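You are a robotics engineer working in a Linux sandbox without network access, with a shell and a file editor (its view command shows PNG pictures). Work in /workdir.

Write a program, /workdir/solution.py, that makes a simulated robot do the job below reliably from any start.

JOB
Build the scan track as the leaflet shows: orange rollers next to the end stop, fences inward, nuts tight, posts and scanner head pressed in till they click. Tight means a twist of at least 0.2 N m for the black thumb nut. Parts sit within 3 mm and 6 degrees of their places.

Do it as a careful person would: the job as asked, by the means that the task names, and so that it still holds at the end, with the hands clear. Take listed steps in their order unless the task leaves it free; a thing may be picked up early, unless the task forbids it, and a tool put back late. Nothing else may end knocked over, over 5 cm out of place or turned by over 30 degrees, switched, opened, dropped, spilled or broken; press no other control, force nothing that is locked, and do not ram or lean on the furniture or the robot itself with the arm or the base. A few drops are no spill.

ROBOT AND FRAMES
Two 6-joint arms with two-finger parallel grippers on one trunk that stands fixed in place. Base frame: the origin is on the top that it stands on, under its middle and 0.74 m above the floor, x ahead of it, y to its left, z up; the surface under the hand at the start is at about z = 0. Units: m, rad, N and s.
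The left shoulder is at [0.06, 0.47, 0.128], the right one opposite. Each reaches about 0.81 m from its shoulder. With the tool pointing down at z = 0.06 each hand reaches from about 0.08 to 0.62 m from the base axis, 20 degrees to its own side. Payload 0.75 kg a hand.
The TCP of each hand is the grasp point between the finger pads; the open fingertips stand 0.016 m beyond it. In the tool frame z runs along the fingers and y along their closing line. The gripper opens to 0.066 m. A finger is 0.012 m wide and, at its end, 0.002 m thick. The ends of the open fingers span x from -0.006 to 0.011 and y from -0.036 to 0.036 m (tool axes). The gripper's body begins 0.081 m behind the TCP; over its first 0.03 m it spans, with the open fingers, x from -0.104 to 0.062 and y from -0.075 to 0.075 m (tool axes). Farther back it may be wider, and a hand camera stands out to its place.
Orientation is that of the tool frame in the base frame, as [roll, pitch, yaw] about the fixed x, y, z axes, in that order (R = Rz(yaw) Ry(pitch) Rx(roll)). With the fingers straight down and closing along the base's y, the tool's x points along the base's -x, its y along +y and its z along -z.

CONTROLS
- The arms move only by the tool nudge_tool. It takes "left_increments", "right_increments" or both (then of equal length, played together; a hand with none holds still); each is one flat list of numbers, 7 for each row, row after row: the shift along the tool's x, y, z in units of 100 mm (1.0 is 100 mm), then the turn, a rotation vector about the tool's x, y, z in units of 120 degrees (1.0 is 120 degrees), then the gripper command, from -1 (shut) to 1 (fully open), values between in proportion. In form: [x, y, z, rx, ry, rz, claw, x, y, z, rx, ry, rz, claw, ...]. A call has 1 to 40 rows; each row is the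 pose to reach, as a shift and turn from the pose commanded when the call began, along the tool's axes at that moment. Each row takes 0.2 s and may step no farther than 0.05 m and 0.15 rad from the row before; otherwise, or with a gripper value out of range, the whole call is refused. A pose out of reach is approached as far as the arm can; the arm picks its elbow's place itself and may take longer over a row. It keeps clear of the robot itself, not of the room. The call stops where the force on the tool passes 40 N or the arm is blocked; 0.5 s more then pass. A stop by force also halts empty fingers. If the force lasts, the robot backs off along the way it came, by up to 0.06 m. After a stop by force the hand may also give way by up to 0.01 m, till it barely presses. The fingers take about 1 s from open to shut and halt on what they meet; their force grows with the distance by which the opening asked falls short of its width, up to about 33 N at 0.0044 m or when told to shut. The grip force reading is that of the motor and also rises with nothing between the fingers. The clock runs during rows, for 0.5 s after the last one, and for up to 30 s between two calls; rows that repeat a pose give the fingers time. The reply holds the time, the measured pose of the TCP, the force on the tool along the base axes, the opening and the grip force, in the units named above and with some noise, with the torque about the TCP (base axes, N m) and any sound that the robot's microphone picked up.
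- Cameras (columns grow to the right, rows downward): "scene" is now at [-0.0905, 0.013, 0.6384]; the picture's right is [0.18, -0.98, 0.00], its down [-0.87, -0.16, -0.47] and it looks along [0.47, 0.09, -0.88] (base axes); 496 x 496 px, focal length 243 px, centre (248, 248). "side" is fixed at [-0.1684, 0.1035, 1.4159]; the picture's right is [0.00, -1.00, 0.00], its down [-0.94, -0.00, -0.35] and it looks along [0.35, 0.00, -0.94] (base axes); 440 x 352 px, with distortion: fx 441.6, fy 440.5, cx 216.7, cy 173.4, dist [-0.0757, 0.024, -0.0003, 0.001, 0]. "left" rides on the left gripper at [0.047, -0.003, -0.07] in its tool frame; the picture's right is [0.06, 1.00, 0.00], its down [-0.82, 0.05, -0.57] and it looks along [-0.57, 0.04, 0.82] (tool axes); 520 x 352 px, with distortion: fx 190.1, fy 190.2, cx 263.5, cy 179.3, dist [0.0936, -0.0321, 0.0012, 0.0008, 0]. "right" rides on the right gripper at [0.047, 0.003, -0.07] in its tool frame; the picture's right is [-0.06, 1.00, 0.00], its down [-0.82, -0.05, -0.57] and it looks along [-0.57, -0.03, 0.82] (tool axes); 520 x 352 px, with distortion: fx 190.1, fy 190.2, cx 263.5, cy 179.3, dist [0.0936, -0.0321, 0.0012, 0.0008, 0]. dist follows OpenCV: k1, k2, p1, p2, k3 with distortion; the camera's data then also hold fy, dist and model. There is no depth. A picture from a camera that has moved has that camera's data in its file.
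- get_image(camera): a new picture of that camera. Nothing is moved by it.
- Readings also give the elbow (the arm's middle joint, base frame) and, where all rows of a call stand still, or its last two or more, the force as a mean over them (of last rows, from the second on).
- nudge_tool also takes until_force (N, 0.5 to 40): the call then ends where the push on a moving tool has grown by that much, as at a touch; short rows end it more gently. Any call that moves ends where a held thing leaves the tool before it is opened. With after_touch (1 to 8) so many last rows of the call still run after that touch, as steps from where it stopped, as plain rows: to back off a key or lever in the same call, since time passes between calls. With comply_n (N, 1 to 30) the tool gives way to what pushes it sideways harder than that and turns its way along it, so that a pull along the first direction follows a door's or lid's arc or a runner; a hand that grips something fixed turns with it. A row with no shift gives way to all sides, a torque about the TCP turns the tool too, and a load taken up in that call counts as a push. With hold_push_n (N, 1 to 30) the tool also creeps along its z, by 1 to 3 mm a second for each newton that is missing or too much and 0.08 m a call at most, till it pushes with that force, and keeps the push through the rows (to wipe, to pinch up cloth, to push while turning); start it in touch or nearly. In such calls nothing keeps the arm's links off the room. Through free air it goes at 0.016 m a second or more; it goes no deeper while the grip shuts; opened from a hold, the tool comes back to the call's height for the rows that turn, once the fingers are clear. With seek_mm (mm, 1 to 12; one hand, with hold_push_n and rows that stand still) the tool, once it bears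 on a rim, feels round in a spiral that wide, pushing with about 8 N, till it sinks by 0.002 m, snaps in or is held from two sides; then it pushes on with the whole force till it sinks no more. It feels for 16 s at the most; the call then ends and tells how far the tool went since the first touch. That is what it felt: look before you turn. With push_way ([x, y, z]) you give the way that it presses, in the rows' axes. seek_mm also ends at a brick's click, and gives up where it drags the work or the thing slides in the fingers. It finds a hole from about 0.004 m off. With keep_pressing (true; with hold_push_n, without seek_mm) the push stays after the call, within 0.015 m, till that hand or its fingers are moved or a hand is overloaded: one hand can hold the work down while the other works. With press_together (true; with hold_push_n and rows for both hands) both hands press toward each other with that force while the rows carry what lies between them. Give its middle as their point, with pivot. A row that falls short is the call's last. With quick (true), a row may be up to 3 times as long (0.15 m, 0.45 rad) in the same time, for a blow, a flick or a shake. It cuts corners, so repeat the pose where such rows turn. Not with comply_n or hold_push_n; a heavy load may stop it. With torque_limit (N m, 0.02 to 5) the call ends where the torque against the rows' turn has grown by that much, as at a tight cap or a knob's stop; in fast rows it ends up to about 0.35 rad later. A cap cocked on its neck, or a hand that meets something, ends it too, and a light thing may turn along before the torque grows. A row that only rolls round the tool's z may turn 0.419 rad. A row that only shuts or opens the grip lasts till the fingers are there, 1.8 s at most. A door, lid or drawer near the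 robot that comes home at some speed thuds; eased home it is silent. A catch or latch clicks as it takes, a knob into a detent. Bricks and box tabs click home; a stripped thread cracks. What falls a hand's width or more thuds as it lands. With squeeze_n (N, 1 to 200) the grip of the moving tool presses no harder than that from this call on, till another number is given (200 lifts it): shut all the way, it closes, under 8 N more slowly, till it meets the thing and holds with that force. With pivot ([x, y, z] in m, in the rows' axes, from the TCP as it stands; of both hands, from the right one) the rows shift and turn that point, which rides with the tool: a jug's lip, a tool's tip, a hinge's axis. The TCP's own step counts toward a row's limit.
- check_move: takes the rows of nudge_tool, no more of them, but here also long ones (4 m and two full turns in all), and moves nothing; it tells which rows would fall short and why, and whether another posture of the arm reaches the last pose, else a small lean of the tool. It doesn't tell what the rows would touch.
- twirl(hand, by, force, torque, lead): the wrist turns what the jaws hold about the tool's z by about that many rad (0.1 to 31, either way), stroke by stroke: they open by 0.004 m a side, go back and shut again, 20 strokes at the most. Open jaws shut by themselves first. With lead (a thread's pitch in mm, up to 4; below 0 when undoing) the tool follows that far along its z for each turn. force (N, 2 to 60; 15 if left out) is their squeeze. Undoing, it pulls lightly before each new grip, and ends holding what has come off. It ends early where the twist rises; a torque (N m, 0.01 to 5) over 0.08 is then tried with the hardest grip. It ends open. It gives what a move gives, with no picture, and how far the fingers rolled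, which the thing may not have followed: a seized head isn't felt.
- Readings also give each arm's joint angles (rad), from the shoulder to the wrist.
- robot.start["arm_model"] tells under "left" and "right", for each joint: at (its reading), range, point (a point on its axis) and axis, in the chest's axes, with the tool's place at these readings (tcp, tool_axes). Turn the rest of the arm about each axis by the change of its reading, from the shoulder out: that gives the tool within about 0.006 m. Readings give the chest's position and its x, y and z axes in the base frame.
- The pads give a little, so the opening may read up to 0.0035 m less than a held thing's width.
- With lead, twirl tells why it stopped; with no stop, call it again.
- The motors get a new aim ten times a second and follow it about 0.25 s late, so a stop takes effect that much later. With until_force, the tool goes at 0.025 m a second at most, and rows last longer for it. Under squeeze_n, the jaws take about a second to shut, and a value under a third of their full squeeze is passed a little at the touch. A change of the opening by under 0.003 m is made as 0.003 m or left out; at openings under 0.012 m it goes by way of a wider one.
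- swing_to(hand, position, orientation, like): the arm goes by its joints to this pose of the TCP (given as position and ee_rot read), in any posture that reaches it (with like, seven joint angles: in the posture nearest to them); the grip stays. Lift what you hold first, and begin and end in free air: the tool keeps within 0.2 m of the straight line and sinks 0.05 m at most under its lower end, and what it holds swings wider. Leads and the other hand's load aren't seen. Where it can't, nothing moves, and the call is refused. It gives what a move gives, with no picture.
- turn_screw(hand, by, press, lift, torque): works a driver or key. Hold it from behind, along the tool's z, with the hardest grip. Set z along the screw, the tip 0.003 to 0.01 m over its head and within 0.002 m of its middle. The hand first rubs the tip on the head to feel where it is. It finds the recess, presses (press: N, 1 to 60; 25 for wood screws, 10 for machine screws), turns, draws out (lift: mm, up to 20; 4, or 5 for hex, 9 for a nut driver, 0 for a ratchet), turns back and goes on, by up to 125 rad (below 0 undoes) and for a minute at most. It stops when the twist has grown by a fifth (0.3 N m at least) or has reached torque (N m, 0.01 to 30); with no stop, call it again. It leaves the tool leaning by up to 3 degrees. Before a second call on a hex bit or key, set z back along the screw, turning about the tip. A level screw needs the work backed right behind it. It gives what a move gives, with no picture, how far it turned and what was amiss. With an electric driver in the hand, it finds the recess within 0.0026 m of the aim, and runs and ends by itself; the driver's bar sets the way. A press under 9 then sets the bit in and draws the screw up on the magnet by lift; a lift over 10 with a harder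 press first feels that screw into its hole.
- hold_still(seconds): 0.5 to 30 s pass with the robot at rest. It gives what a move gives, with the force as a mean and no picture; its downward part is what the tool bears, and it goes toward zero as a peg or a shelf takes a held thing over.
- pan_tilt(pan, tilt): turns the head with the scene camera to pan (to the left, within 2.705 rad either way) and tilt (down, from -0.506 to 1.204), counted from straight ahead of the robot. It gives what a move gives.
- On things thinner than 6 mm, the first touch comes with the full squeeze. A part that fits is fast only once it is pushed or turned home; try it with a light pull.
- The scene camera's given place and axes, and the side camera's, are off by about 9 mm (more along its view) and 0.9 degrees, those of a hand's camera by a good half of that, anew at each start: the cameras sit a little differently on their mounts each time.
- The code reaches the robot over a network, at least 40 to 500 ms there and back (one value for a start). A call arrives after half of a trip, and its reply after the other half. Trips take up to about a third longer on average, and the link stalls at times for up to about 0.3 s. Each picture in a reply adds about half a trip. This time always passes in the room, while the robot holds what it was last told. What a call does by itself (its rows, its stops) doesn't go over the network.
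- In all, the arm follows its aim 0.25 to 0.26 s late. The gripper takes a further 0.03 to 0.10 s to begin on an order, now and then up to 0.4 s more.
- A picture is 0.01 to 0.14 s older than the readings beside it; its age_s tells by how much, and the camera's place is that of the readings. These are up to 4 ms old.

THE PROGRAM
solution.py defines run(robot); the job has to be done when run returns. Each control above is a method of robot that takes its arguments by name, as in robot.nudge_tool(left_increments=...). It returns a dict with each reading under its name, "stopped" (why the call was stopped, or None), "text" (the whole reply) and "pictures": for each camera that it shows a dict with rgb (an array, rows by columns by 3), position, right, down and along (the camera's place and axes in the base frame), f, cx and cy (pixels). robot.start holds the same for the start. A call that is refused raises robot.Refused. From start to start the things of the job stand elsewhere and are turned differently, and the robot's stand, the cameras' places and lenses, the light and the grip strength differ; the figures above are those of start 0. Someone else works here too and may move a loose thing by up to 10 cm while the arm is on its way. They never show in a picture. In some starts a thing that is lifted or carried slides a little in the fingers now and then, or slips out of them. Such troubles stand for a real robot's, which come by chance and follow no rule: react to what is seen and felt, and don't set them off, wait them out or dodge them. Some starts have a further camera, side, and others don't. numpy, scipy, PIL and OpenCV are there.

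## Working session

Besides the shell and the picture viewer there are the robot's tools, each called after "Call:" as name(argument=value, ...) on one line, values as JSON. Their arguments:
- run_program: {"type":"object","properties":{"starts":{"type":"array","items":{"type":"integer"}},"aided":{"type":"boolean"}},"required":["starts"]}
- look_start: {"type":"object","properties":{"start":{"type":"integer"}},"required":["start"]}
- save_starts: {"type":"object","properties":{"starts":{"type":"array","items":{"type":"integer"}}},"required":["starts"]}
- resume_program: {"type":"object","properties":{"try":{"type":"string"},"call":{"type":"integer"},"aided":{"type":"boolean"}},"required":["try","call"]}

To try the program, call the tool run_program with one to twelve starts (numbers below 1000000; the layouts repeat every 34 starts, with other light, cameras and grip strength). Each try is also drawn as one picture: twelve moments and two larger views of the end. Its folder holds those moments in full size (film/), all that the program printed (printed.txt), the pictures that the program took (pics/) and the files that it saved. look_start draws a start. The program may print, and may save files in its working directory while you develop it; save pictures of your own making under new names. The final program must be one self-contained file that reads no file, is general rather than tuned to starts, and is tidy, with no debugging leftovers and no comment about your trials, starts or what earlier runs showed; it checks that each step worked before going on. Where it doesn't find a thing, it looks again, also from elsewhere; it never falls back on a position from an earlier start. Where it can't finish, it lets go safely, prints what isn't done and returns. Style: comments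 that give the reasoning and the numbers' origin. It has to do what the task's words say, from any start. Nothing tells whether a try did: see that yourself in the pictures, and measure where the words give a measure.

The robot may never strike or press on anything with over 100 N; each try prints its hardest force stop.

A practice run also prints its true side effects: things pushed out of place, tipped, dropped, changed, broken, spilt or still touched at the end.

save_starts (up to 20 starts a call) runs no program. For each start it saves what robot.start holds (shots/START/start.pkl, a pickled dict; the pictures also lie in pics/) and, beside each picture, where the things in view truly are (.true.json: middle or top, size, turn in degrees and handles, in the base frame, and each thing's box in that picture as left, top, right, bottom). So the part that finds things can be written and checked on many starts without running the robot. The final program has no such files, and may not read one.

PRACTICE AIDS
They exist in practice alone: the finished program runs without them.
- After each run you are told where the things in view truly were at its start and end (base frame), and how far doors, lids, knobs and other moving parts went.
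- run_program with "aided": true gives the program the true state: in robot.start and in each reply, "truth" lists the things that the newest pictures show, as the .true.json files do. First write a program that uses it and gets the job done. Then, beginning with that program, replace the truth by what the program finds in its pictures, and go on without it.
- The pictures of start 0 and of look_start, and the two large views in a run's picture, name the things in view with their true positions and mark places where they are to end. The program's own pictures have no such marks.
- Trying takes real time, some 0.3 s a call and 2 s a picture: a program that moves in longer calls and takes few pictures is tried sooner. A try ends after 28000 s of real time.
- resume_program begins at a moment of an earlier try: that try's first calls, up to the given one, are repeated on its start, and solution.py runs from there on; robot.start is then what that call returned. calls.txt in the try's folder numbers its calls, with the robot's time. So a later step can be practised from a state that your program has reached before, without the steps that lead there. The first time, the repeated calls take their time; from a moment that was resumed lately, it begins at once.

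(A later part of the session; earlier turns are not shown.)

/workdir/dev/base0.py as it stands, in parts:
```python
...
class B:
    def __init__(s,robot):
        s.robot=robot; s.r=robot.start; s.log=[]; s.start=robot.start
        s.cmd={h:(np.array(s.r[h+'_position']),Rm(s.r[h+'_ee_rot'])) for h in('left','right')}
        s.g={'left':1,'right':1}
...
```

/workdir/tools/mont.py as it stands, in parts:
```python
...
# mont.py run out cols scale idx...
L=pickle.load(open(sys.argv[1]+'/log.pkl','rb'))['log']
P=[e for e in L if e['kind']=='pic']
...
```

View /workdir/view/a.png

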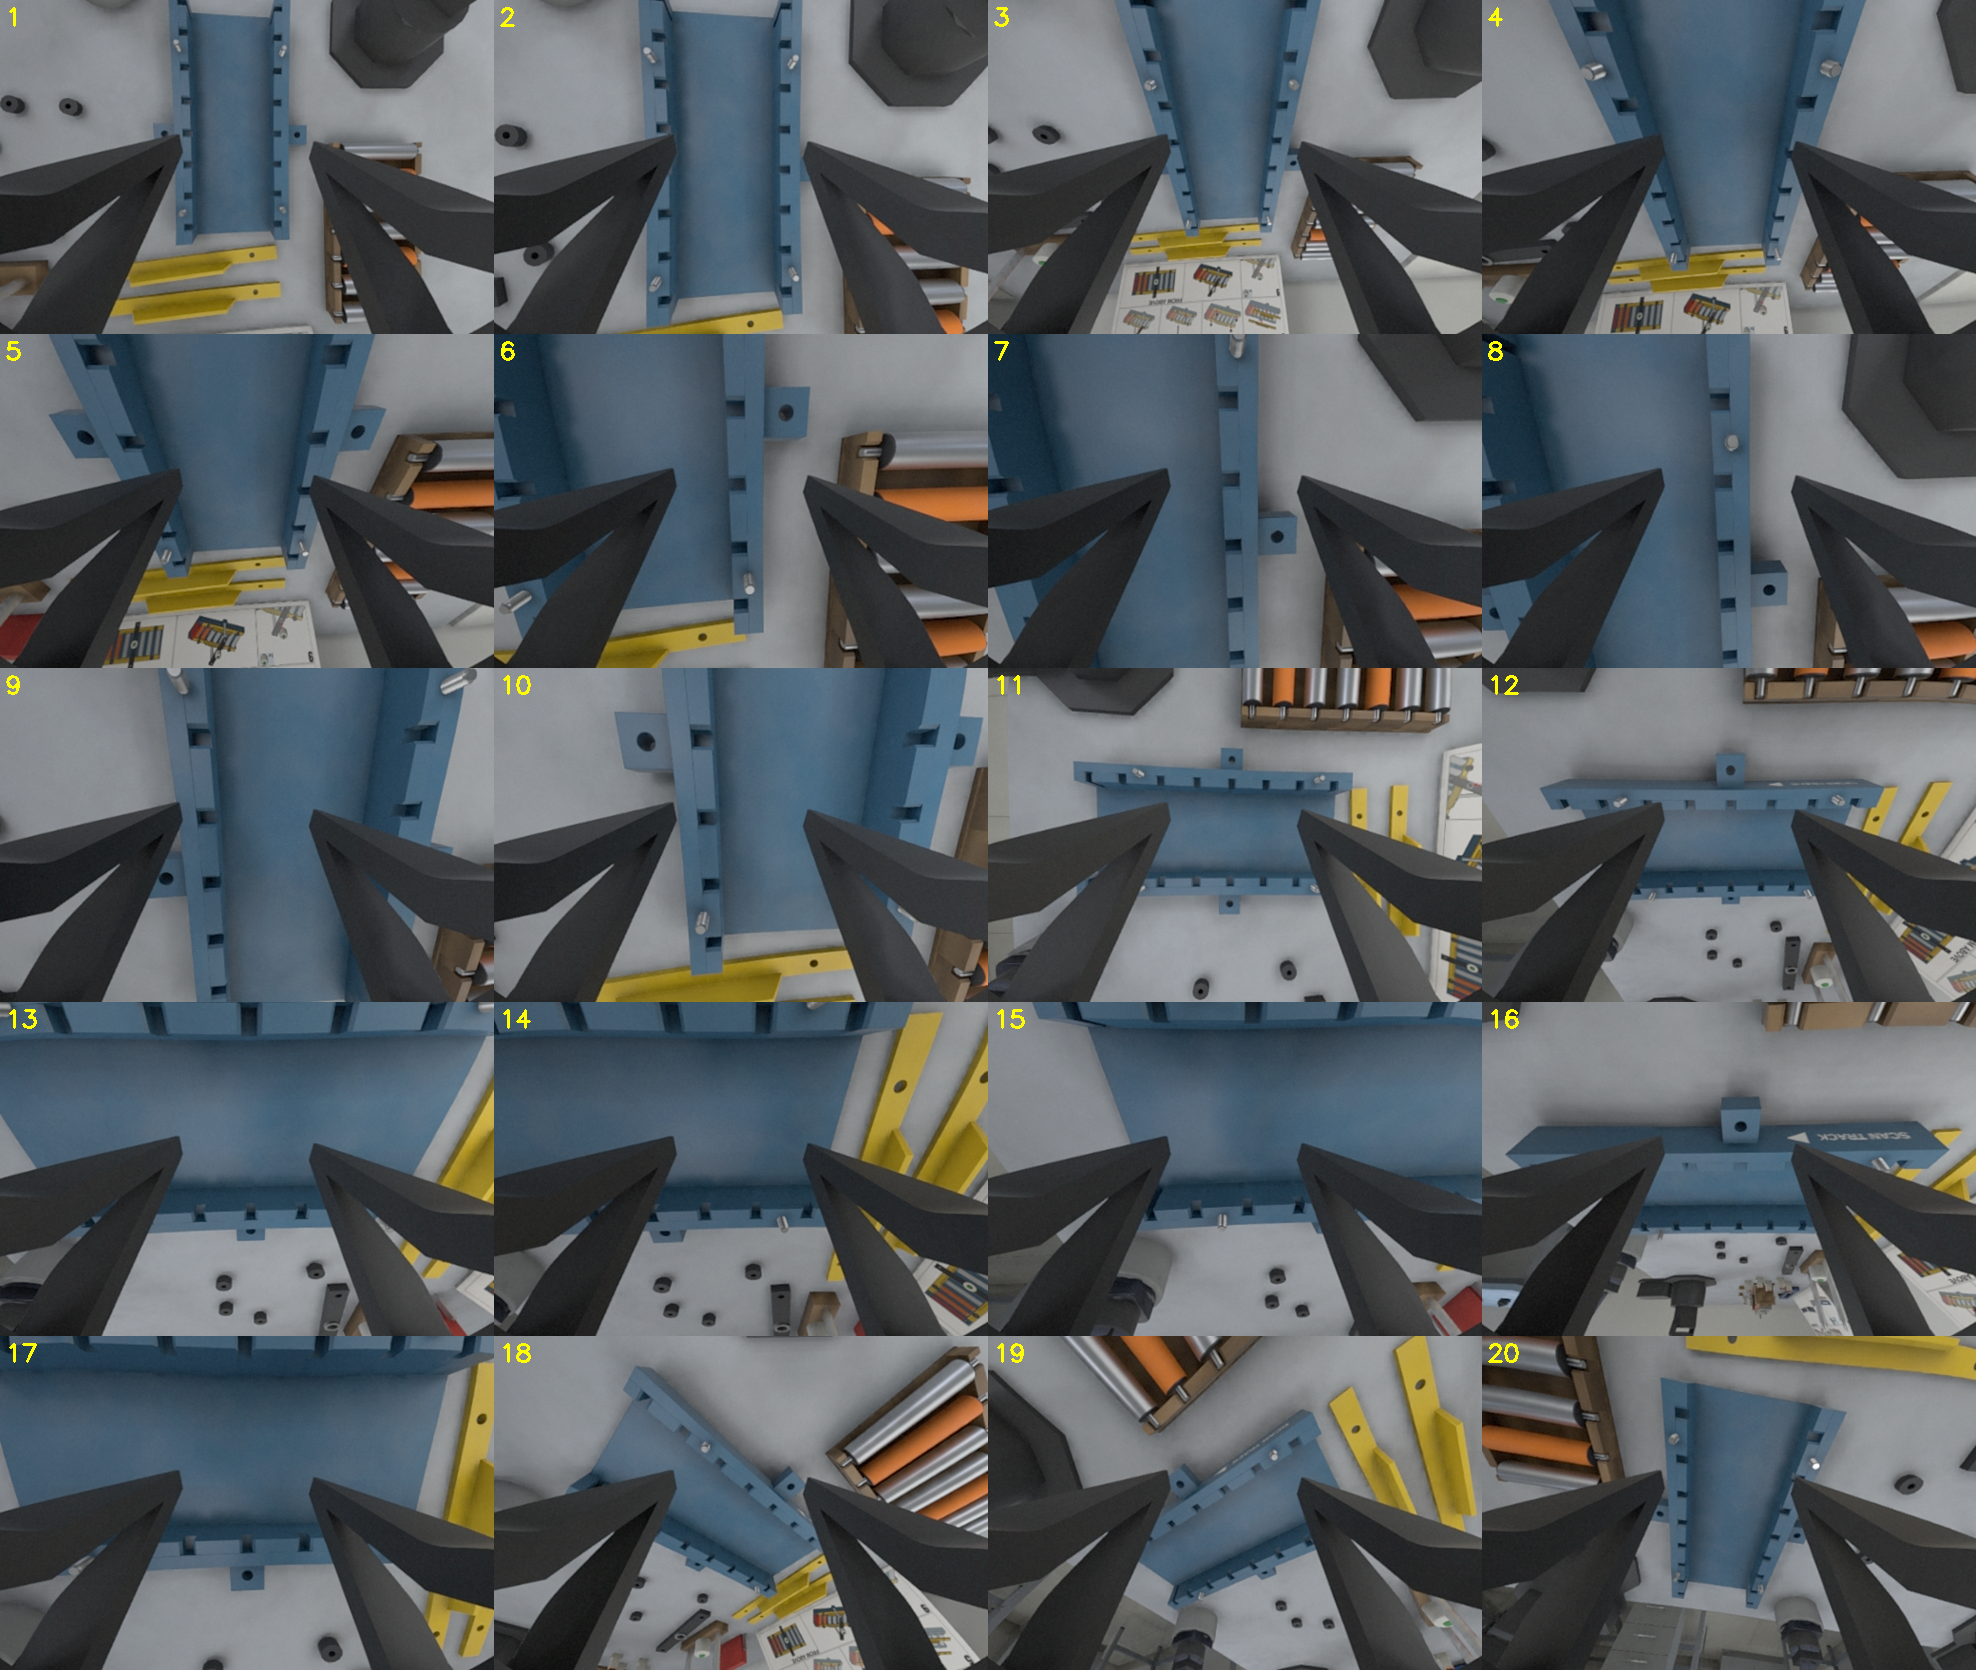

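```bash
cd /workdir; cat > tools/crop.py <<'E'
import pickle,sys,cv2,numpy as np
# crop.py run out cols scale  idx:x0:y0:w:h ...
L=pickle.load(open(sys.argv[1]+'/log.pkl','rb'))['log']
P=[e for e in L if e['kind']=='pic']
cols=int(sys.argv[3]); sc=float(sys.argv[4])
ims=[]
for a in sys.argv[5:]:
    i,x,y,w,h=map(int,a.split(':'))
    im=P[i]['pic']['rgb'][y:y+h,x:x+w,::-1].copy()
    im=cv2.resize(im,None,fx=sc,fy=sc,interpolation=cv2.INTER_CUBIC)
    im=(255*(im/255.)**0.6).astype(np.uint8)
    cv2.putText(im,a,(5,20),0,0.6,(0,255,255),1); ims.append(im)
H=max(i.shape[0] for i in ims);W=max(i.shape[1] for i in ims)
ims=[cv2.copyMakeBorder(i,0,H-i.shape[0],0,W-i.shape[1],0) for i in ims]
while len(ims)%cols: ims.append(ims[0]*0)
cv2.imwrite(sys.argv[2],np.vstack([np.hstack(ims[i:i+cols]) for i in range(0,len(ims),cols)]))
E
python3 tools/crop.py runs/004_start0 view/a.png 3 4 4:50:0:150:130 5:30:0:150:130 6:220:30:150:130 15:160:160:150:130 10:170:200:150:130 13:190:160:150:130; python3 tools/crop.py runs/004_start0 view/b.png 1 3.2 1:140:0:200:270
```

```text
(no output)
```

View /workdir/view/a.png

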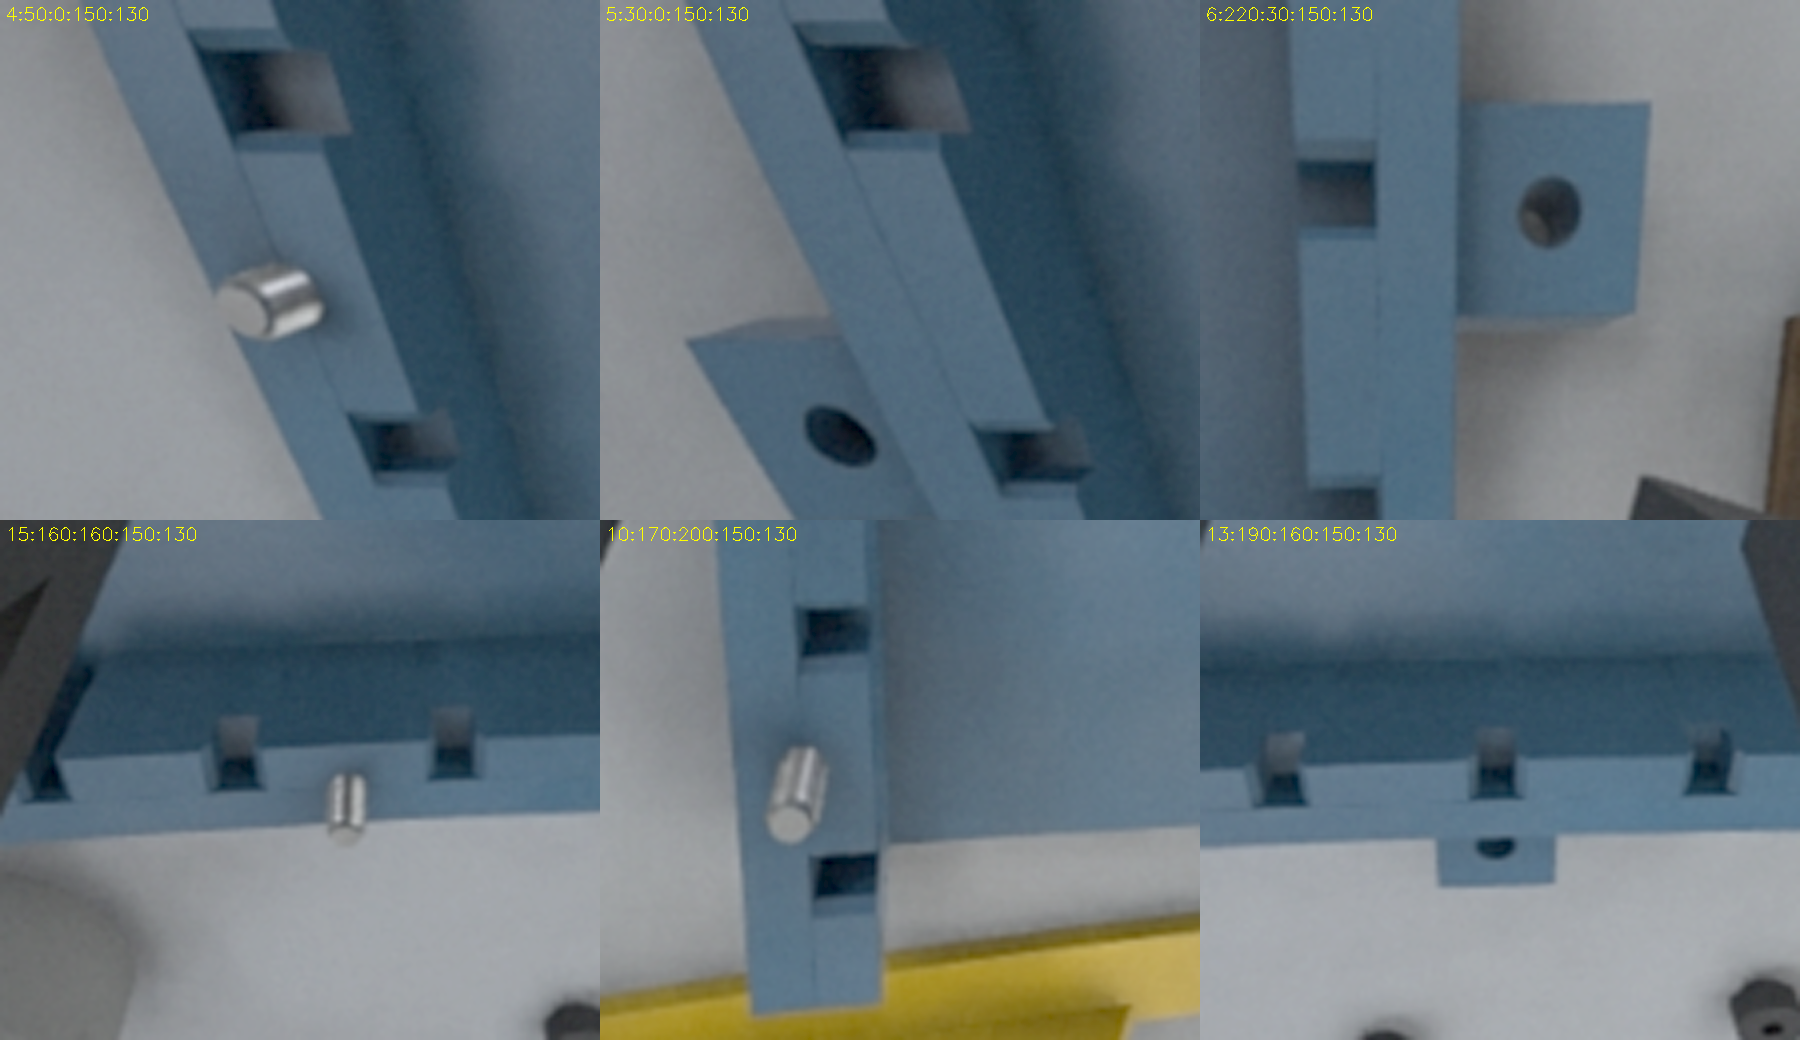

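View /workdir/view/b.png

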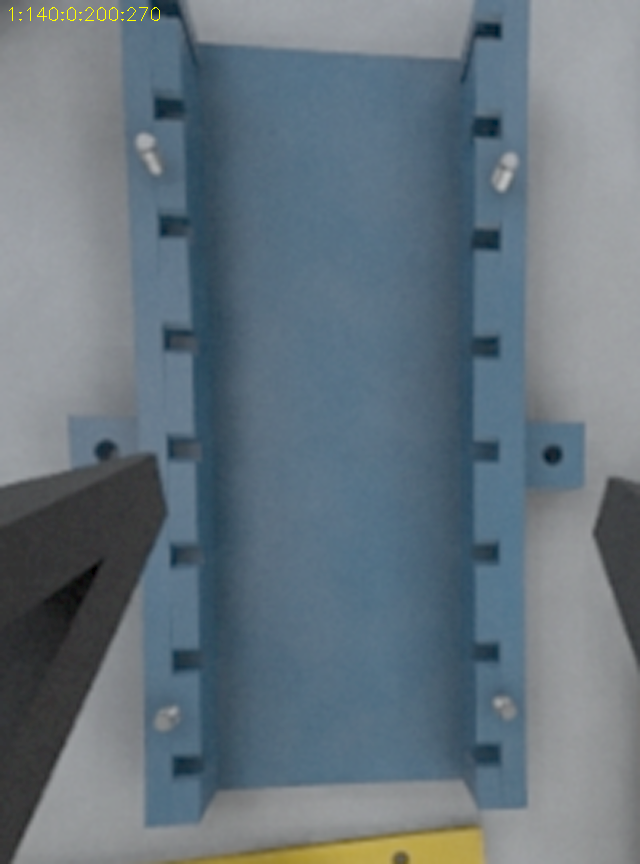

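```bash
cd /workdir; cat > dev/vis0.py <<'E'
import numpy as np, cv2, pickle
from scipy.spatial.transform import Rotation as Rot
from scipy.optimize import least_squares
def T_(p=(0,0,0),R=None):
    T=np.eye(4); T[:3,3]=p
    if R is not None: T[:3,:3]=R
    return T
def rv(w): return cv2.Rodrigues(np.array(w,float))[0]
def Rz(a): return rv([0,0,a])
def ex(x): return T_(x[:3],rv(x[3:6]))
def lg(T): return np.r_[T[:3,3],Rot.from_matrix(T[:3,:3]).as_rotvec()]
def inv(T): return T_(-T[:3,:3].T@T[:3,3],T[:3,:3].T)
def ap(T,P): return np.asarray(P)@T[:3,:3].T+T[:3,3]
def tool(r,h): return T_(r[h+'_position'],Rot.from_euler('xyz',r[h+'_ee_rot']).as_matrix())
class Pic:
    def __init__(s,d):
        s.rgb=d['rgb']; s.h,s.w=s.rgb.shape[:2]
        R=np.array([d['right'],d['down'],d['along']]).T; u,_,v=np.linalg.svd(R)
        s.T=T_(d['position'],u@v); s.f=np.array([d['f'],d.get('fy',d['f'])]); s.c=np.array([d['cx'],d['cy']])
        s.k=np.array(d.get('dist',np.zeros(5)),float)
        s.sm=cv2.GaussianBlur(np.sqrt(s.rgb.astype(np.float32)*255),(0,0),0.7)
    def px(s,P):
        z=np.maximum(P[...,2],1e-3); x=P[...,0]/z; y=P[...,1]/z; r=np.minimum(x*x+y*y,3.0); k=s.k
        g=1+k[0]*r+k[1]*r*r
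        return np.stack([x*g+2*k[2]*x*y+k[3]*(r+2*x*x),y*g+k[2]*(r+2*y*y)+2*k[3]*x*y],-1)*s.f+s.c-0.5*s.half
    half=0
    def ray(s,uv):
        uv=np.asarray(uv,float); t=(uv-s.c)/s.f; n=t.copy()
        for _ in range(20):
            n+=(uv-s.px(np.concatenate([n,np.ones(n.shape[:-1]+(1,))],-1)))/s.f*0.9
        return np.concatenate([n,np.ones(n.shape[:-1]+(1,))],-1)
class Shape:
    def __init__(s): s.segs=[]; s.circ=[]; s.cyls=[]; s.sol=[]
    def line(s,*P,closed=False):
        P=list(P)+([P[0]] if closed else [])
        for a,b in zip(P[:-1],P[1:]): s.segs.append((np.array(a,float),np.array(b,float)))
    def solid_box(s,lo,hi):
        lo,hi=np.minimum(lo,hi),np.maximum(lo,hi)
        s.sol.append((np.r_[np.eye(3),-np.eye(3)],np.r_[hi,-lo]))
    def solid_pts(s,P):
        from scipy.spatial import ConvexHull
        e=np.unique(np.round(ConvexHull(P).equations,7),axis=0); s.sol.append((e[:,:3],-e[:,3]))
    def box(s,lo,hi):
        s.solid_box(lo,hi); (a,b,c),(d,e,f)=lo,hi
        for z in(c,f): s.line((a,b,z),(d,b,z),(d,e,z),(a,e,z),closed=True)
        for x in(a,d):
            for y in(b,e): s.line((x,y,c),(x,y,f))
    def circle(s,c,r,ax=2): s.circ.append((np.array(c,float),r,ax))
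    def cyl(s,c,r,l,ax=2,rims=(1,1),solid=True):
        c=np.array(c,float); e=np.eye(3)[ax]; s.cyls.append((c,r,l,ax))
        for k in(0,1):
            if rims[k]: s.circle(c+e*l*k,r,ax)
        if solid:
            a=np.arange(16)*np.pi/8; n=np.cos(a)[:,None]*np.eye(3)[(ax+1)%3]+np.sin(a)[:,None]*np.eye(3)[(ax+2)%3]
            s.sol.append((np.r_[n,[e],[-e]],np.r_[n@c+r*0.98,e@c+l,-e@c]))
    def points(s,eye,counts=None,step=0.003):
        P=[];D=[];C=[];it=iter(counts) if counts is not None else None
        def cnt(l):
            n=next(it) if it else max(2,int(l/step)); C.append(n); return n
        segs=list(s.segs)
        for c,r,l,ax in s.cyls:
            e=np.eye(3)[ax]; v=eye-c; v=v-e*(v@e); d=np.linalg.norm(v); v/=d; w=np.cross(e,v); k=min(r/d,0.999)
            for sg in(1,-1):
                o=c+r*(k*v+sg*np.sqrt(1-k*k)*w); segs.append((o,o+e*l))
        for a,b in segs:
            l=np.linalg.norm(b-a); n=cnt(l); t=(np.arange(n)+1)/(n+1)
            P.append(a+t[:,None]*(b-a)); D.append(np.tile((b-a)/l,(n,1)))
        for c,r,ax in s.circ:
            n=cnt(max(2*np.pi*r*1.5,12*step)); a=np.arange(n)*2*np.pi/n; u,v=np.eye(3)[(ax+1)%3],np.eye(3)[(ax+2)%3]
            P.append(c+r*(np.cos(a)[:,None]*u+np.sin(a)[:,None]*v)); D.append(-np.sin(a)[:,None]*u+np.cos(a)[:,None]*v)
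        return np.concatenate(P),np.concatenate(D),C
    def hides(s,eye,P,m=0.0002):
        hid=np.zeros(len(P),bool); V=P-eye
        for n,d in s.sol:
            den=V@n.T; num=d-m-n@eye
            with np.errstate(divide='ignore',invalid='ignore'): t=num/den
            t0=np.where(den<0,t,0).max(1); t1=np.where(den>0,t,1).min(1)
            hid|=(t0<np.minimum(t1,1))&~((den==0)&(num<0)).any(1)
        return hid
def edges(pic,uv,nn,R,K=4,thr=2.0):
    t=np.arange(-R-1,R+1.01,0.5); tt=np.c_[-nn[:,1],nn[:,0]]; pr=0
    for o in(-1,0,1):
        q=(uv+o*tt)[:,None]+t[None,:,None]*nn[:,None]
        pr=pr+cv2.remap(pic.sm,q[...,0].astype(np.float32),q[...,1].astype(np.float32),cv2.INTER_LINEAR,borderMode=cv2.BORDER_REPLICATE)/3
    g=np.linalg.norm(pr[:,2:]-pr[:,:-2],axis=2); t=t[1:-1]
    a,b,c=g[:,:-2],g[:,1:-1],g[:,2:]
    st=np.where((b>a)&(b>=c)&(b>thr),b,0); off=t[1:-1]+0.25*(a-c)/np.minimum(a-2*b+c,-1e-6)
    i=np.argsort(-st,1)[:,:K]
    return np.take_along_axis(off,i,1),np.take_along_axis(st,i,1)
def observe(pic,Tco,shape,R,mask=None,others=(),step=0.003):
    eye=inv(Tco)[:3,3]; P,D,C=shape.points(eye,step=step); Pc=ap(Tco,P)
    uv=pic.px(Pc); t=pic.px(ap(Tco,P+1e-4*D))-uv; tl=np.linalg.norm(t,axis=1)
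    ok=(Pc[:,2]>0.02)&(uv>3).all(1)&(uv<[pic.w-4,pic.h-4]).all(1)&((Pc[:,:2]**2).sum(1)<2.9*Pc[:,2]**2)&(tl*Pc[:,2]/1e-4/pic.f[0]>0.3)
    i=np.nonzero(ok)[0]; i=i[~shape.hides(eye,P[i])]
    for To,sh in others: i=i[~sh.hides(inv(To)[:3,3],ap(inv(To),Pc[i]))]
    if mask is not None: i=i[~mask[uv[i,1].astype(int),uv[i,0].astype(int)]]
    if len(i)==0: return None
    n=np.c_[-t[i,1],t[i,0]]/tl[i,None]; off,st=edges(pic,uv[i],n,R)
    return dict(i=i,P=P[i],uv=uv[i],n=n,off=off,st=st,C=C,eye=eye)
def pick(o,uv,sig):
    d=((uv-o['uv'])*o['n']).sum(1)[:,None]-o['off']
    w=o['st']/(o['st']+8)/(1+(d/sig)**2)**2; k=w.argmax(1); j=np.arange(len(k))
    return o['off'][j,k],w[j,k]
def fit(pic,Tco,shape,mask=None,sched=((14,6),(10,4),(6,2),(4,1),(3,0.7)),others=(),prior=(0.03,0.2)):
    for R,sig in sched:
        o=observe(pic,Tco,shape,R,mask,others)
        for _ in range(5):
            Pc=ap(Tco,o['P']); uv=pic.px(Pc); off,w=pick(o,uv,sig); r=((uv-o['uv'])*o['n']).sum(1)-off
            G=np.stack([((pic.px(Pc+e*1e-5)-uv)*o['n']).sum(1)/1e-5 for e in np.eye(3)],1); J=np.c_[G,np.cross(Pc,G)]
            H=J.T@(J*w[:,None])+np.diag(np.repeat(1/np.array(prior)**2,3)); Tco=ex(-np.linalg.solve(H,J.T@(w*r)))@Tco
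    return Tco,float(w.mean()),o
def draw(pic,items,sc=3,box=None,gamma=0.6):
    im=cv2.resize(pic.rgb[:,:,::-1],None,fx=sc,fy=sc,interpolation=cv2.INTER_CUBIC); im=(255*(im/255.)**gamma).astype(np.uint8)
    for uv,col in items:
        for u,v in (np.asarray(uv)+0.5)*sc-0.5: cv2.circle(im,(int(u*16),int(v*16)),16,col,-1,cv2.LINE_AA,4)
    if box: im=im[int(box[1]*sc):int((box[1]+box[3])*sc),int(box[0]*sc):int((box[0]+box[2])*sc)]
    return im
def grid(ims,cols):
    H=max(i.shape[0] for i in ims);W=max(i.shape[1] for i in ims)
    ims=[cv2.copyMakeBorder(i,0,H-i.shape[0],0,W-i.shape[1],0) for i in ims]
    while len(ims)%cols: ims.append(ims[0]*0)
    return np.vstack([np.hstack(ims[i:i+cols]) for i in range(0,len(ims),cols)])
def bundle(pics,Ts,mk,par,free,masks,R=3,sig=0.8,iters=4,verbose=True,pp=None):
    """joint fit of shape parameters (mm) and the poses"""
    for it in range(iters):
        sh=mk(par); shs=[mk({**par,k:par[k]+0.01}) for k in free]; n=len(free); N=n+6*len(pics)
        H=np.zeros((N,N)); g=np.zeros(N); ws=[]
        for j,(pic,T) in enumerate(zip(pics,Ts)):
            o=observe(pic,T,sh,R,masks[j])
            if o is None: continue
            Pc=ap(T,o['P']); uv=pic.px(Pc); off,w=pick(o,uv,sig); r=-off; ws.append(w.mean())
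            G=np.stack([((pic.px(Pc+e*1e-5)-uv)*o['n']).sum(1)/1e-5 for e in np.eye(3)],1)
            Js=[(((s2.points(o['eye'],o['C'])[0][o['i']]-o['P'])@T[:3,:3].T)*G).sum(1)/0.01 for s2 in shs]
            J=np.c_[np.array(Js).T,G,np.cross(Pc,G)]; ix=np.r_[np.arange(n),n+6*j+np.arange(6)]
            H[np.ix_(ix,ix)]+=J.T@(J*w[:,None]); g[ix]+=J.T@(w*r)
        H+=np.diag(np.r_[np.full(n,0.3),np.tile([1e4]*3+[100]*3,len(pics))]); x=-np.linalg.solve(H,g)*1.4
        par={**par,**{k:par[k]+x[i] for i,k in enumerate(free)}}; Ts=[ex(x[n+6*j:n+6*j+6])@T for j,T in enumerate(Ts)]
    if verbose: print({k:round(float(par[k]),2) for k in free},'w',np.round(ws,2))
    return par,Ts
def load(run):
    d=pickle.load(open(run+'/log.pkl','rb')); return d['start'],[e for e in d['log'] if e['kind']=='pic']
E
cat > dev/f1.py <<'E'
import sys; sys.path.insert(0,'dev')
from vis0 import *
st,P=load('runs/004_start0'); P=P[1:28]
pics=[Pic(e['pic']) for e in P]
med=np.median([p.rgb for p in pics],0); sd=np.median([np.abs(p.rgb-med) for p in pics],0).max(2)
mask=(med.max(2)<62)&(med[...,2]-med[...,0]<10); mask=cv2.dilate(cv2.morphologyEx(mask.astype(np.uint8),cv2.MORPH_OPEN,np.ones((3,3))),np.ones((9,9)))>0
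def frame(p):
    q={k:v/1000 for k,v in p.items()}; s=Shape(); L=0.185; H=q['H']; yo=q['yo']; yi=q['yi']; ym=q['ym']; zf=q['zf']
    xs=[q['x0']+q['pitch']*i for i in range(7)]+[q['xe']]
    s.solid_box((-L,-yo,0),(L,yo,zf))
    for x in(-L,L):
        s.line((x,-yi,zf),(x,yi,zf)); s.line((x,-yo,0),(x,yo,0))
    for g in(1,-1):
        s.solid_box((-L,g*ym,0),(L,g*yo,H)); s.line((-L,g*yo,0),(-L,g*yo,H),(L,g*yo,H),(L,g*yo,0),closed=True)
        for x in(-L,L): s.line((x,g*yo,H),(x,g*yi,H),(x,g*yi,zf))
        a=-L; ac=-L
        for i,x in enumerate(xs):
            w=q['sw']/2 if i<7 else q['ew']/2; zb=q['zb'] if i<7 else q['eb']; c=q['ch']; cz=q['cz']
            s.solid_pts([(u,g*y,z) for y in(yi,ym) for u,z in((a,0),(a,H-cz),(ac,H),(x-w-c,H),(x-w,H-cz),(x-w,0))])
            s.solid_box((x-w,g*yi,0),(x+w,g*ym,zb))
            s.line((ac,g*yi,H),(x-w-c,g*yi,H))
            s.line((x-w,g*yi,H-cz),(x-w,g*yi,zb),(x+w,g*yi,zb),(x+w,g*yi,H-cz))
            s.line((x-w-c,g*ym,H),(x+w+c,g*ym,H))
            for e in(-1,1):
                s.line((x+e*w,g*yi,H-cz),(x+e*w,g*ym,H-cz)); s.line((x+e*(w+c),g*yi,H),(x+e*(w+c),g*ym,H))
            a=x+w; ac=a+c
        s.solid_box((ac,g*yi,0),(L,g*ym,H)); s.line((ac,g*yi,H),(L,g*yi,H))
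        e0,e1,eh=q['xa']-q['aw']/2,q['xa']+q['aw']/2,q['ah']; ye=q['ye']
        s.solid_box((e0,g*yo,0),(e1,g*ye,eh)); s.line((e0,g*yo,eh),(e0,g*ye,eh),(e1,g*ye,eh),(e1,g*yo,eh)); s.line((e0,g*ye,0),(e1,g*ye,0))
        for x in(e0,e1): s.line((x,g*ye,0),(x,g*ye,eh))
        s.circle((q['xa'],g*q['ya'],eh),q['ra'])
        for x in(q['s0'],q['s1']): s.cyl((x,g*q['ys'],H),q['rs'],q['st']-H,rims=(1,1))
    return s
par=dict(H=40,yo=89,yi=63,ym=76,zf=4,x0=-161,pitch=47,xe=161,sw=9,ew=7,zb=26,eb=6,ch=2,cz=2,xa=-20,aw=32,ah=25,ye=122,ya=105,ra=5,s0=-137,s1=98,ys=77,rs=4,st=58)
Tw=T_((0.235,0.196,0),Rz(np.pi))
if __name__=='__main__':
    sh=frame(par); Ts=[]
    for p in pics:
        T,w,o=fit(p,inv(p.T)@Tw,sh,mask,sched=((24,10),(18,8),(14,6),(10,4),(6,2),(4,1.5))); Ts.append(T)
        d=lg(inv(p.T)@Tw@inv(T)); print(round(w,2),np.round(d[:3]*1e3,1),np.round(np.degrees(d[3:]),1))
    pickle.dump(Ts,open('dev/Ts.pkl','wb'))
    cv2.imwrite('view/a.png',grid([draw(pics[j],[(observe(pics[j],Ts[j],sh,2,mask)['uv'],(0,0,255))],1.8) for j in(0,1,4,10)],2))
E
time python3 dev/f1.py
```

```text
0.21 [-33.5 -26.5  -3. ] [-4.3  7.7  1.9]
0.23 [-16.9   4.1   5.9] [-0.1  5.9  1.8]
0.29 [-26.2   9.6  -5.2] [0.8 5.3 5.8]
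0.3 [-8.2  5.9  1.4] [0.5 2.6 4.8]
0.29 [-2.1 14.7 -9.1] [2.6 0.4 2.6]
0.29 [13.6 10.7  0.2] [ 3.7 -2.4  3.9]
0.16 [-8.8  9.7 -7. ] [3.8 3.8 1.6]
0.15 [-8.6 15.4 -5.5] [4.4 3.6 2. ]
0.22 [-3.   7.5  3. ] [1.9 2.  1.6]
0.22 [-9.2 -1.6 11.2] [-1.5  5.5  2.4]
0.25 [ 55.8 -43.1  -5.4] [-6.8 -9.3 -1. ]
0.17 [-17.   13.7 -11.4] [3.6 2.1 0.7]
0.21 [  2.2 -26.   -2.1] [-8.4  0.2  4.7]
0.25 [ 11.8 -10.   -7.3] [-3.6 -2.4  3. ]
0.31 [ 11.3 -18.9   9.1] [-3.1 -1.3  3.8]
0.19 [13.  39.6  1.8] [11.5 -3.7  0.5]
0.22 [14.4 25.   7.3] [ 9.6 -3.9 -0.2]
0.26 [-11.1 -43.4  26.3] [-6.6  2.4 -0.3]
0.19 [-19.1  50.4 -14. ] [10.   1.1  0.5]
0.26 [-41.3  19.9  -9.4] [4.1 6.1 8.6]
0.29 [ 9.7  2.6 -4.6] [ 3.1 -4.2  2.3]
0.19 [-36.9  -0.   -8.6] [0.7 6.2 5.2]
0.25 [-31.6  18.7   4.6] [1.9 6.3 2.6]
0.36 [-9.9 -5.7  8.3] [-3.  -1.6  2. ]
0.29 [-22.1 -18.9  -3.8] [-6.2  2.7  1.1]
0.23 [-35.4  17.7  17.4] [ 2.1  5.1 -0.7]
0.22 [-59.3  -3.2 -18.8] [-1.6 11.9  4.9]
real	0m4.250s
user	0m3.896s
sys	0m0.447s
```

View /workdir/view/a.png

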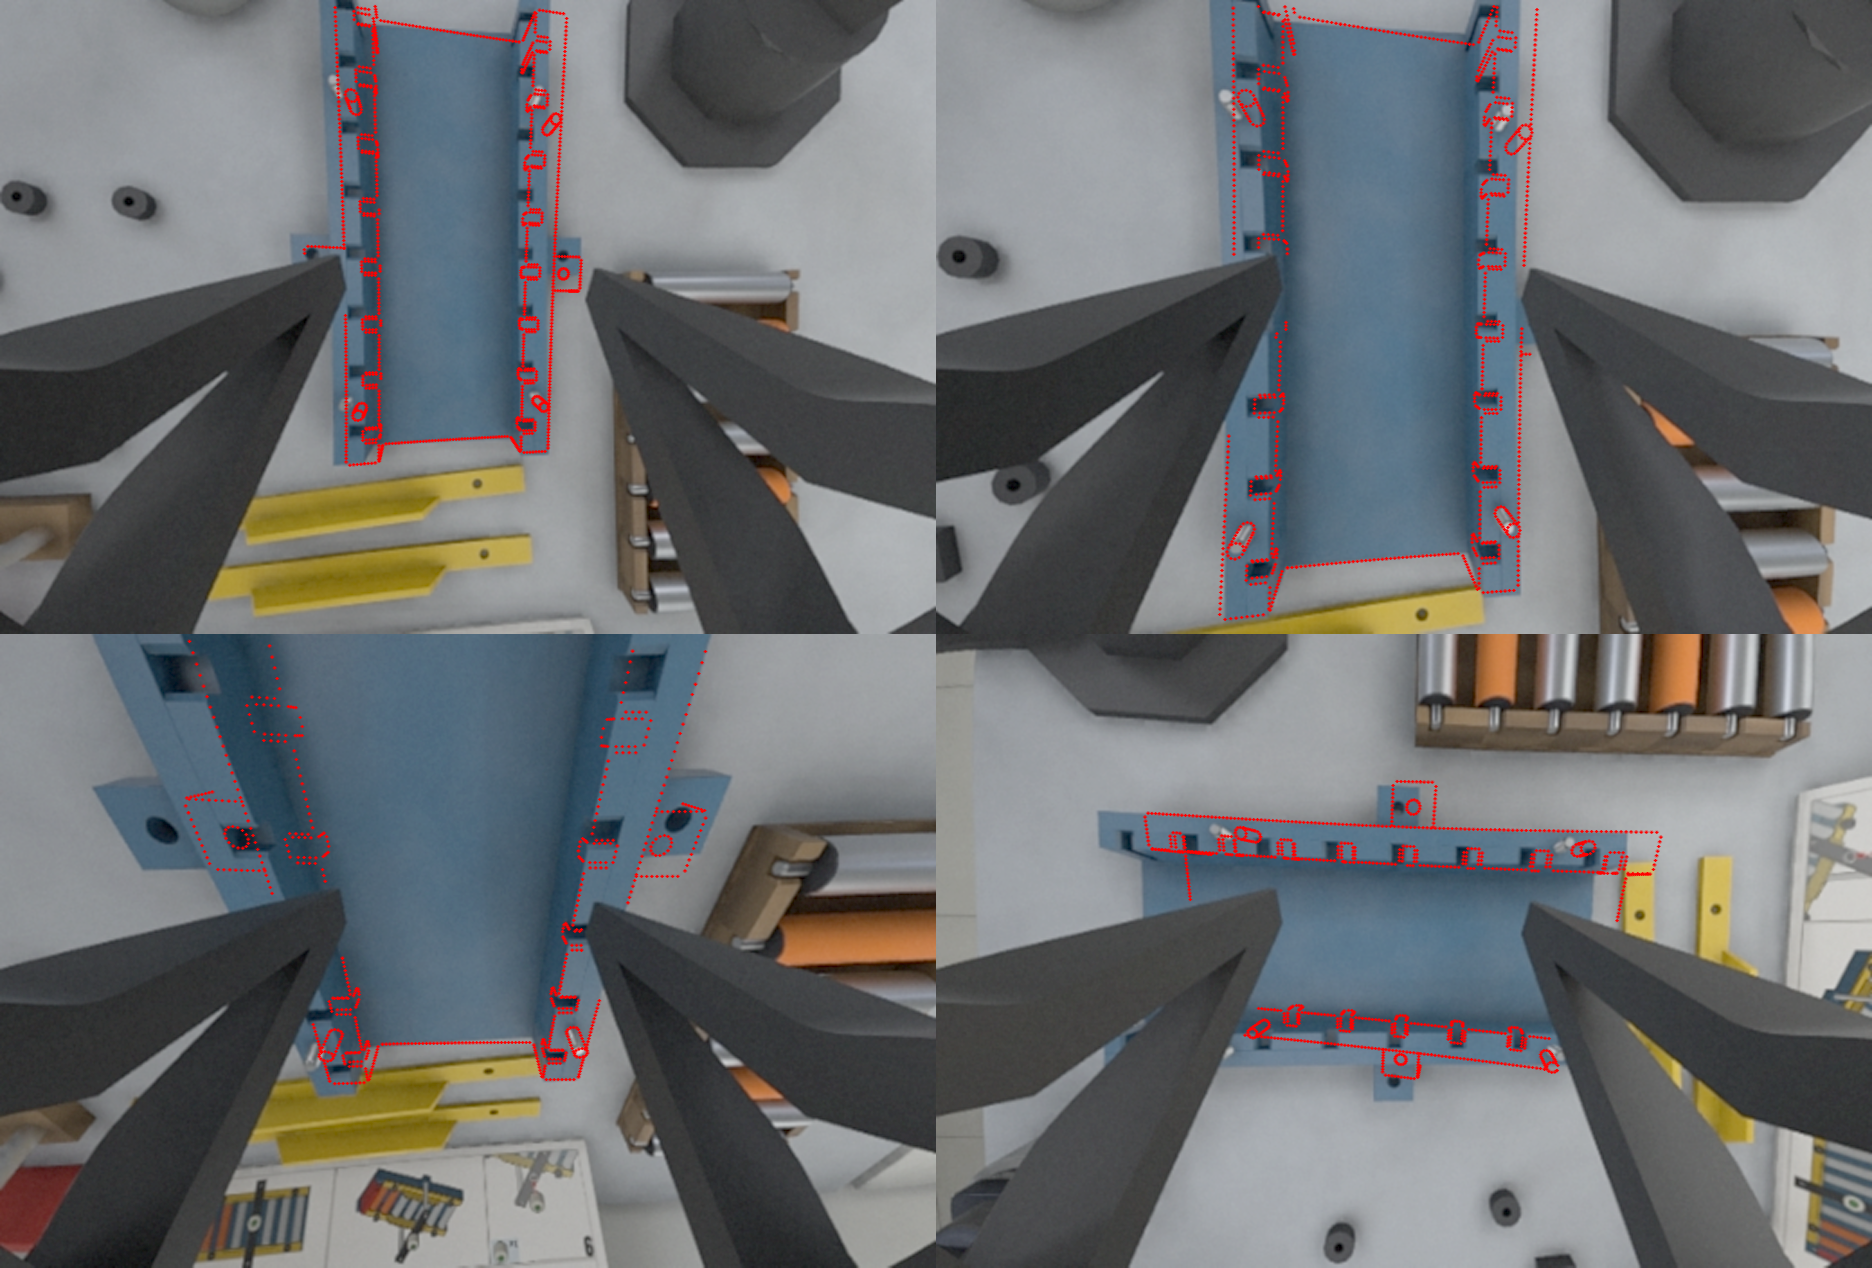

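```bash
cd /workdir; cat >> dev/vis0.py <<'E'
def maps(pic):
    if not hasattr(pic,'E'):
        gx=cv2.Sobel(pic.sm,cv2.CV_32F,1,0)/8; gy=cv2.Sobel(pic.sm,cv2.CV_32F,0,1)/8
        a=(gx*gx).sum(2);b=(gx*gy).sum(2);c=(gy*gy).sum(2); mag=np.sqrt(a+c); th=0.5*np.arctan2(2*b,a-c)
        s=mag**2/(mag**2+36); pic.E={}
        base=[(s*np.cos(th-k*np.pi/8)**8).astype(np.float32) for k in range(8)]
        for r in(1,2,4): 
            ker=cv2.getStructuringElement(cv2.MORPH_ELLIPSE,(2*r-1,2*r-1))
            pic.E[r]=np.array([cv2.GaussianBlur(cv2.dilate(e,ker),(0,0),r*0.7) for e in base])
    return pic.E
def search(pic,Tco,shape,mask,sd,about=(0,0,0),n=3000,keep=4,seed=0):
    rng=np.random.default_rng(seed); E=maps(pic); o=observe(pic,Tco,shape,1,mask)
    j=rng.permutation(len(o['P']))[:250]; Pc=ap(Tco,o['P'][j])-about; k=np.round(np.arctan2(o['n'][j,1],o['n'][j,0])/(np.pi/8)).astype(int)%8
    def score(X,r):
        Q=(np.einsum('mij,nj->mni',Rot.from_rotvec(X[:,3:]).as_matrix(),Pc)+X[:,None,:3]+about).astype(np.float32)
        uv=np.round(pic.px(Q)).astype(int); ok=(uv>=0).all(2)&(uv<[pic.w,pic.h]).all(2); uv[~ok]=0
        ok&=~mask[uv[...,1],uv[...,0]]
        return np.where(ok,E[r][k,uv[...,1],uv[...,0]],0.2).mean(1)
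    sd=np.array(sd); X=rng.normal(size=(n,6))*sd
    for r,f in((4,0.25),(4,0.15),(2,0.08),(1,0)):
        s=score(X,r); top=X[np.argsort(-s)[:40]]; X=np.repeat(top,25,0)+rng.normal(size=(1000,6))*sd*f
    res=[]
    for x in top[:keep]:
        T=T_(about)@ex(x)@T_(-np.array(about))@Tco
        res.append(fit(pic,T,shape,mask,sched=((6,3),(4,1.5),(3,1))))
    return max(res,key=lambda r:r[1])
E
cat > dev/f2.py <<'E'
from f1 import *
sh=frame(par); Ts=[]
for p in pics:
    T,w,o=search(p,inv(p.T)@Tw,sh,mask,[0.007]*3+[0.05]*3); Ts.append(T)
    d=lg(inv(p.T)@Tw@inv(T)); print(round(w,2),np.round(d[:3]*1e3,1),np.round(np.degrees(d[3:]),1))
free=[k for k in par if k!='ye']
par,Ts=bundle(pics,Ts,frame,par,free,[mask]*len(pics),R=4,sig=1.5,iters=5)
par,Ts=bundle(pics,Ts,frame,par,free,[mask]*len(pics),R=3,sig=0.8,iters=5)
sh=frame(par)
pickle.dump((par,Ts),open('dev/Ts.pkl','wb'))
cv2.imwrite('view/a.png',grid([draw(pics[j],[(observe(pics[j],Ts[j],sh,2,mask)['uv'],(0,0,255))],1.8) for j in(1,3,4,10)],2))
E
time python3 dev/f2.py
```

```text
0.31 [ 0.5  8.6 12.4] [0.2 2.7 3.2]
0.28 [1.8 8.1 9.7] [-0.   2.7  4. ]
0.33 [ 8.1  7.6 15.2] [-2.  -0.4  3.5]
0.3 [ 1.2  6.4 14.2] [-1.7  0.9  5.2]
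0.35 [ 4.4  1.9 15. ] [-1.4  0.5  5. ]
0.3 [ 9.   5.5 11.9] [ 0.4 -0.1  4.7]
0.33 [ 3.1  5.1 13.4] [-0.9  2.   5.1]
0.27 [ 4.5 15.6  6.2] [3.  1.5 5.5]
0.33 [ 3.1  4.6 14.2] [-1.3  2.4  5. ]
0.32 [-2.7  1.9 13.1] [-0.9  3.6  4.9]
0.31 [ 13.9 -15.9   3.4] [-0.8  0.7  2.5]
0.35 [ 15. -10.   6.] [ 1.9 -1.   3.4]
0.4 [14.1 -4.4  6.3] [ 2.1 -1.   4.3]
0.34 [11.5 -4.3  7. ] [ 2.3 -1.4  3.7]
0.27 [17.8 -5.9  3. ] [1.5 0.1 4.9]
0.42 [14.1 -6.7  5.4] [ 2.7 -3.6  3.1]
0.43 [13.4 -1.1  6.9] [2.7 0.4 4. ]
0.35 [12.1  4.7  5. ] [1.1 1.2 4.9]
0.34 [  4.7 -13.7   7.2] [ 1.4 -2.1  2.3]
0.32 [ -5.6 -12.8   5.4] [-0.  -1.8  2.7]
0.28 [  5.5 -11.7   3.5] [ 0.6 -4.2  1.8]
0.34 [12.4 -8.9  6.1] [ 1.5 -0.5  3.4]
0.36 [-6.1 -0.2 13.6] [-3.3  0.8  3.9]
0.28 [-9.7 -4.8  8.4] [-2.8 -1.5  1.9]
0.37 [-9.3 -8.7  9.8] [-4.2 -1.8  2. ]
0.37 [-6.2 -9.  12.5] [-3.6 -1.6  1.9]
0.36 [ 3.6  2.7 15. ] [-0.7  1.1  4.5]
{'H': 40.35, 'yo': 88.17, 'yi': 64.13, 'ym': 75.98, 'zf': 2.24, 'x0': -158.77, 'pitch': 47.87, 'xe': 167.35, 'sw': 8.83, 'ew': 4.72, 'zb': 29.55, 'eb': 3.77, 'ch': 0.22, 'cz': 1.24, 'xa': -15.11, 'aw': 31.66, 'ah': 27.58, 'ya': 106.22, 'ra': 4.94, 's0': -135.02, 's1': 104.54, 'ys': 76.25, 'rs': 3.19, 'st': 55.16} w [0.62 0.62 0.61 0.58 0.6  0.61 0.58 0.46 0.58 0.59 0.63 0.58 0.64 0.6
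 0.39 0.6  0.64 0.58 0.6  0.59 0.59 0.61 0.64 0.56 0.59 0.61 0.63]
{'H': 40.42, 'yo': 88.26, 'yi': 64.17, 'ym': 76.05, 'zf': 2.55, 'x0': -158.55, 'pitch': 47.8, 'xe': 168.51, 'sw': 8.81, 'ew': 7.3, 'zb': 29.48, 'eb': 3.5, 'ch': -0.11, 'cz': 0.72, 'xa': -15.16, 'aw': 31.68, 'ah': 27.83, 'ya': 106.24, 'ra': 4.93, 's0': -135.21, 's1': 104.83, 'ys': 76.23, 'rs': 3.06, 'st': 55.25} w [0.55 0.58 0.56 0.54 0.54 0.56 0.54 0.43 0.53 0.51 0.56 0.52 0.59 0.53
 0.37 0.54 0.6  0.52 0.55 0.52 0.52 0.54 0.61 0.49 0.57 0.54 0.61]
real	0m36.946s
user	0m37.549s
sys	0m0.824s
```

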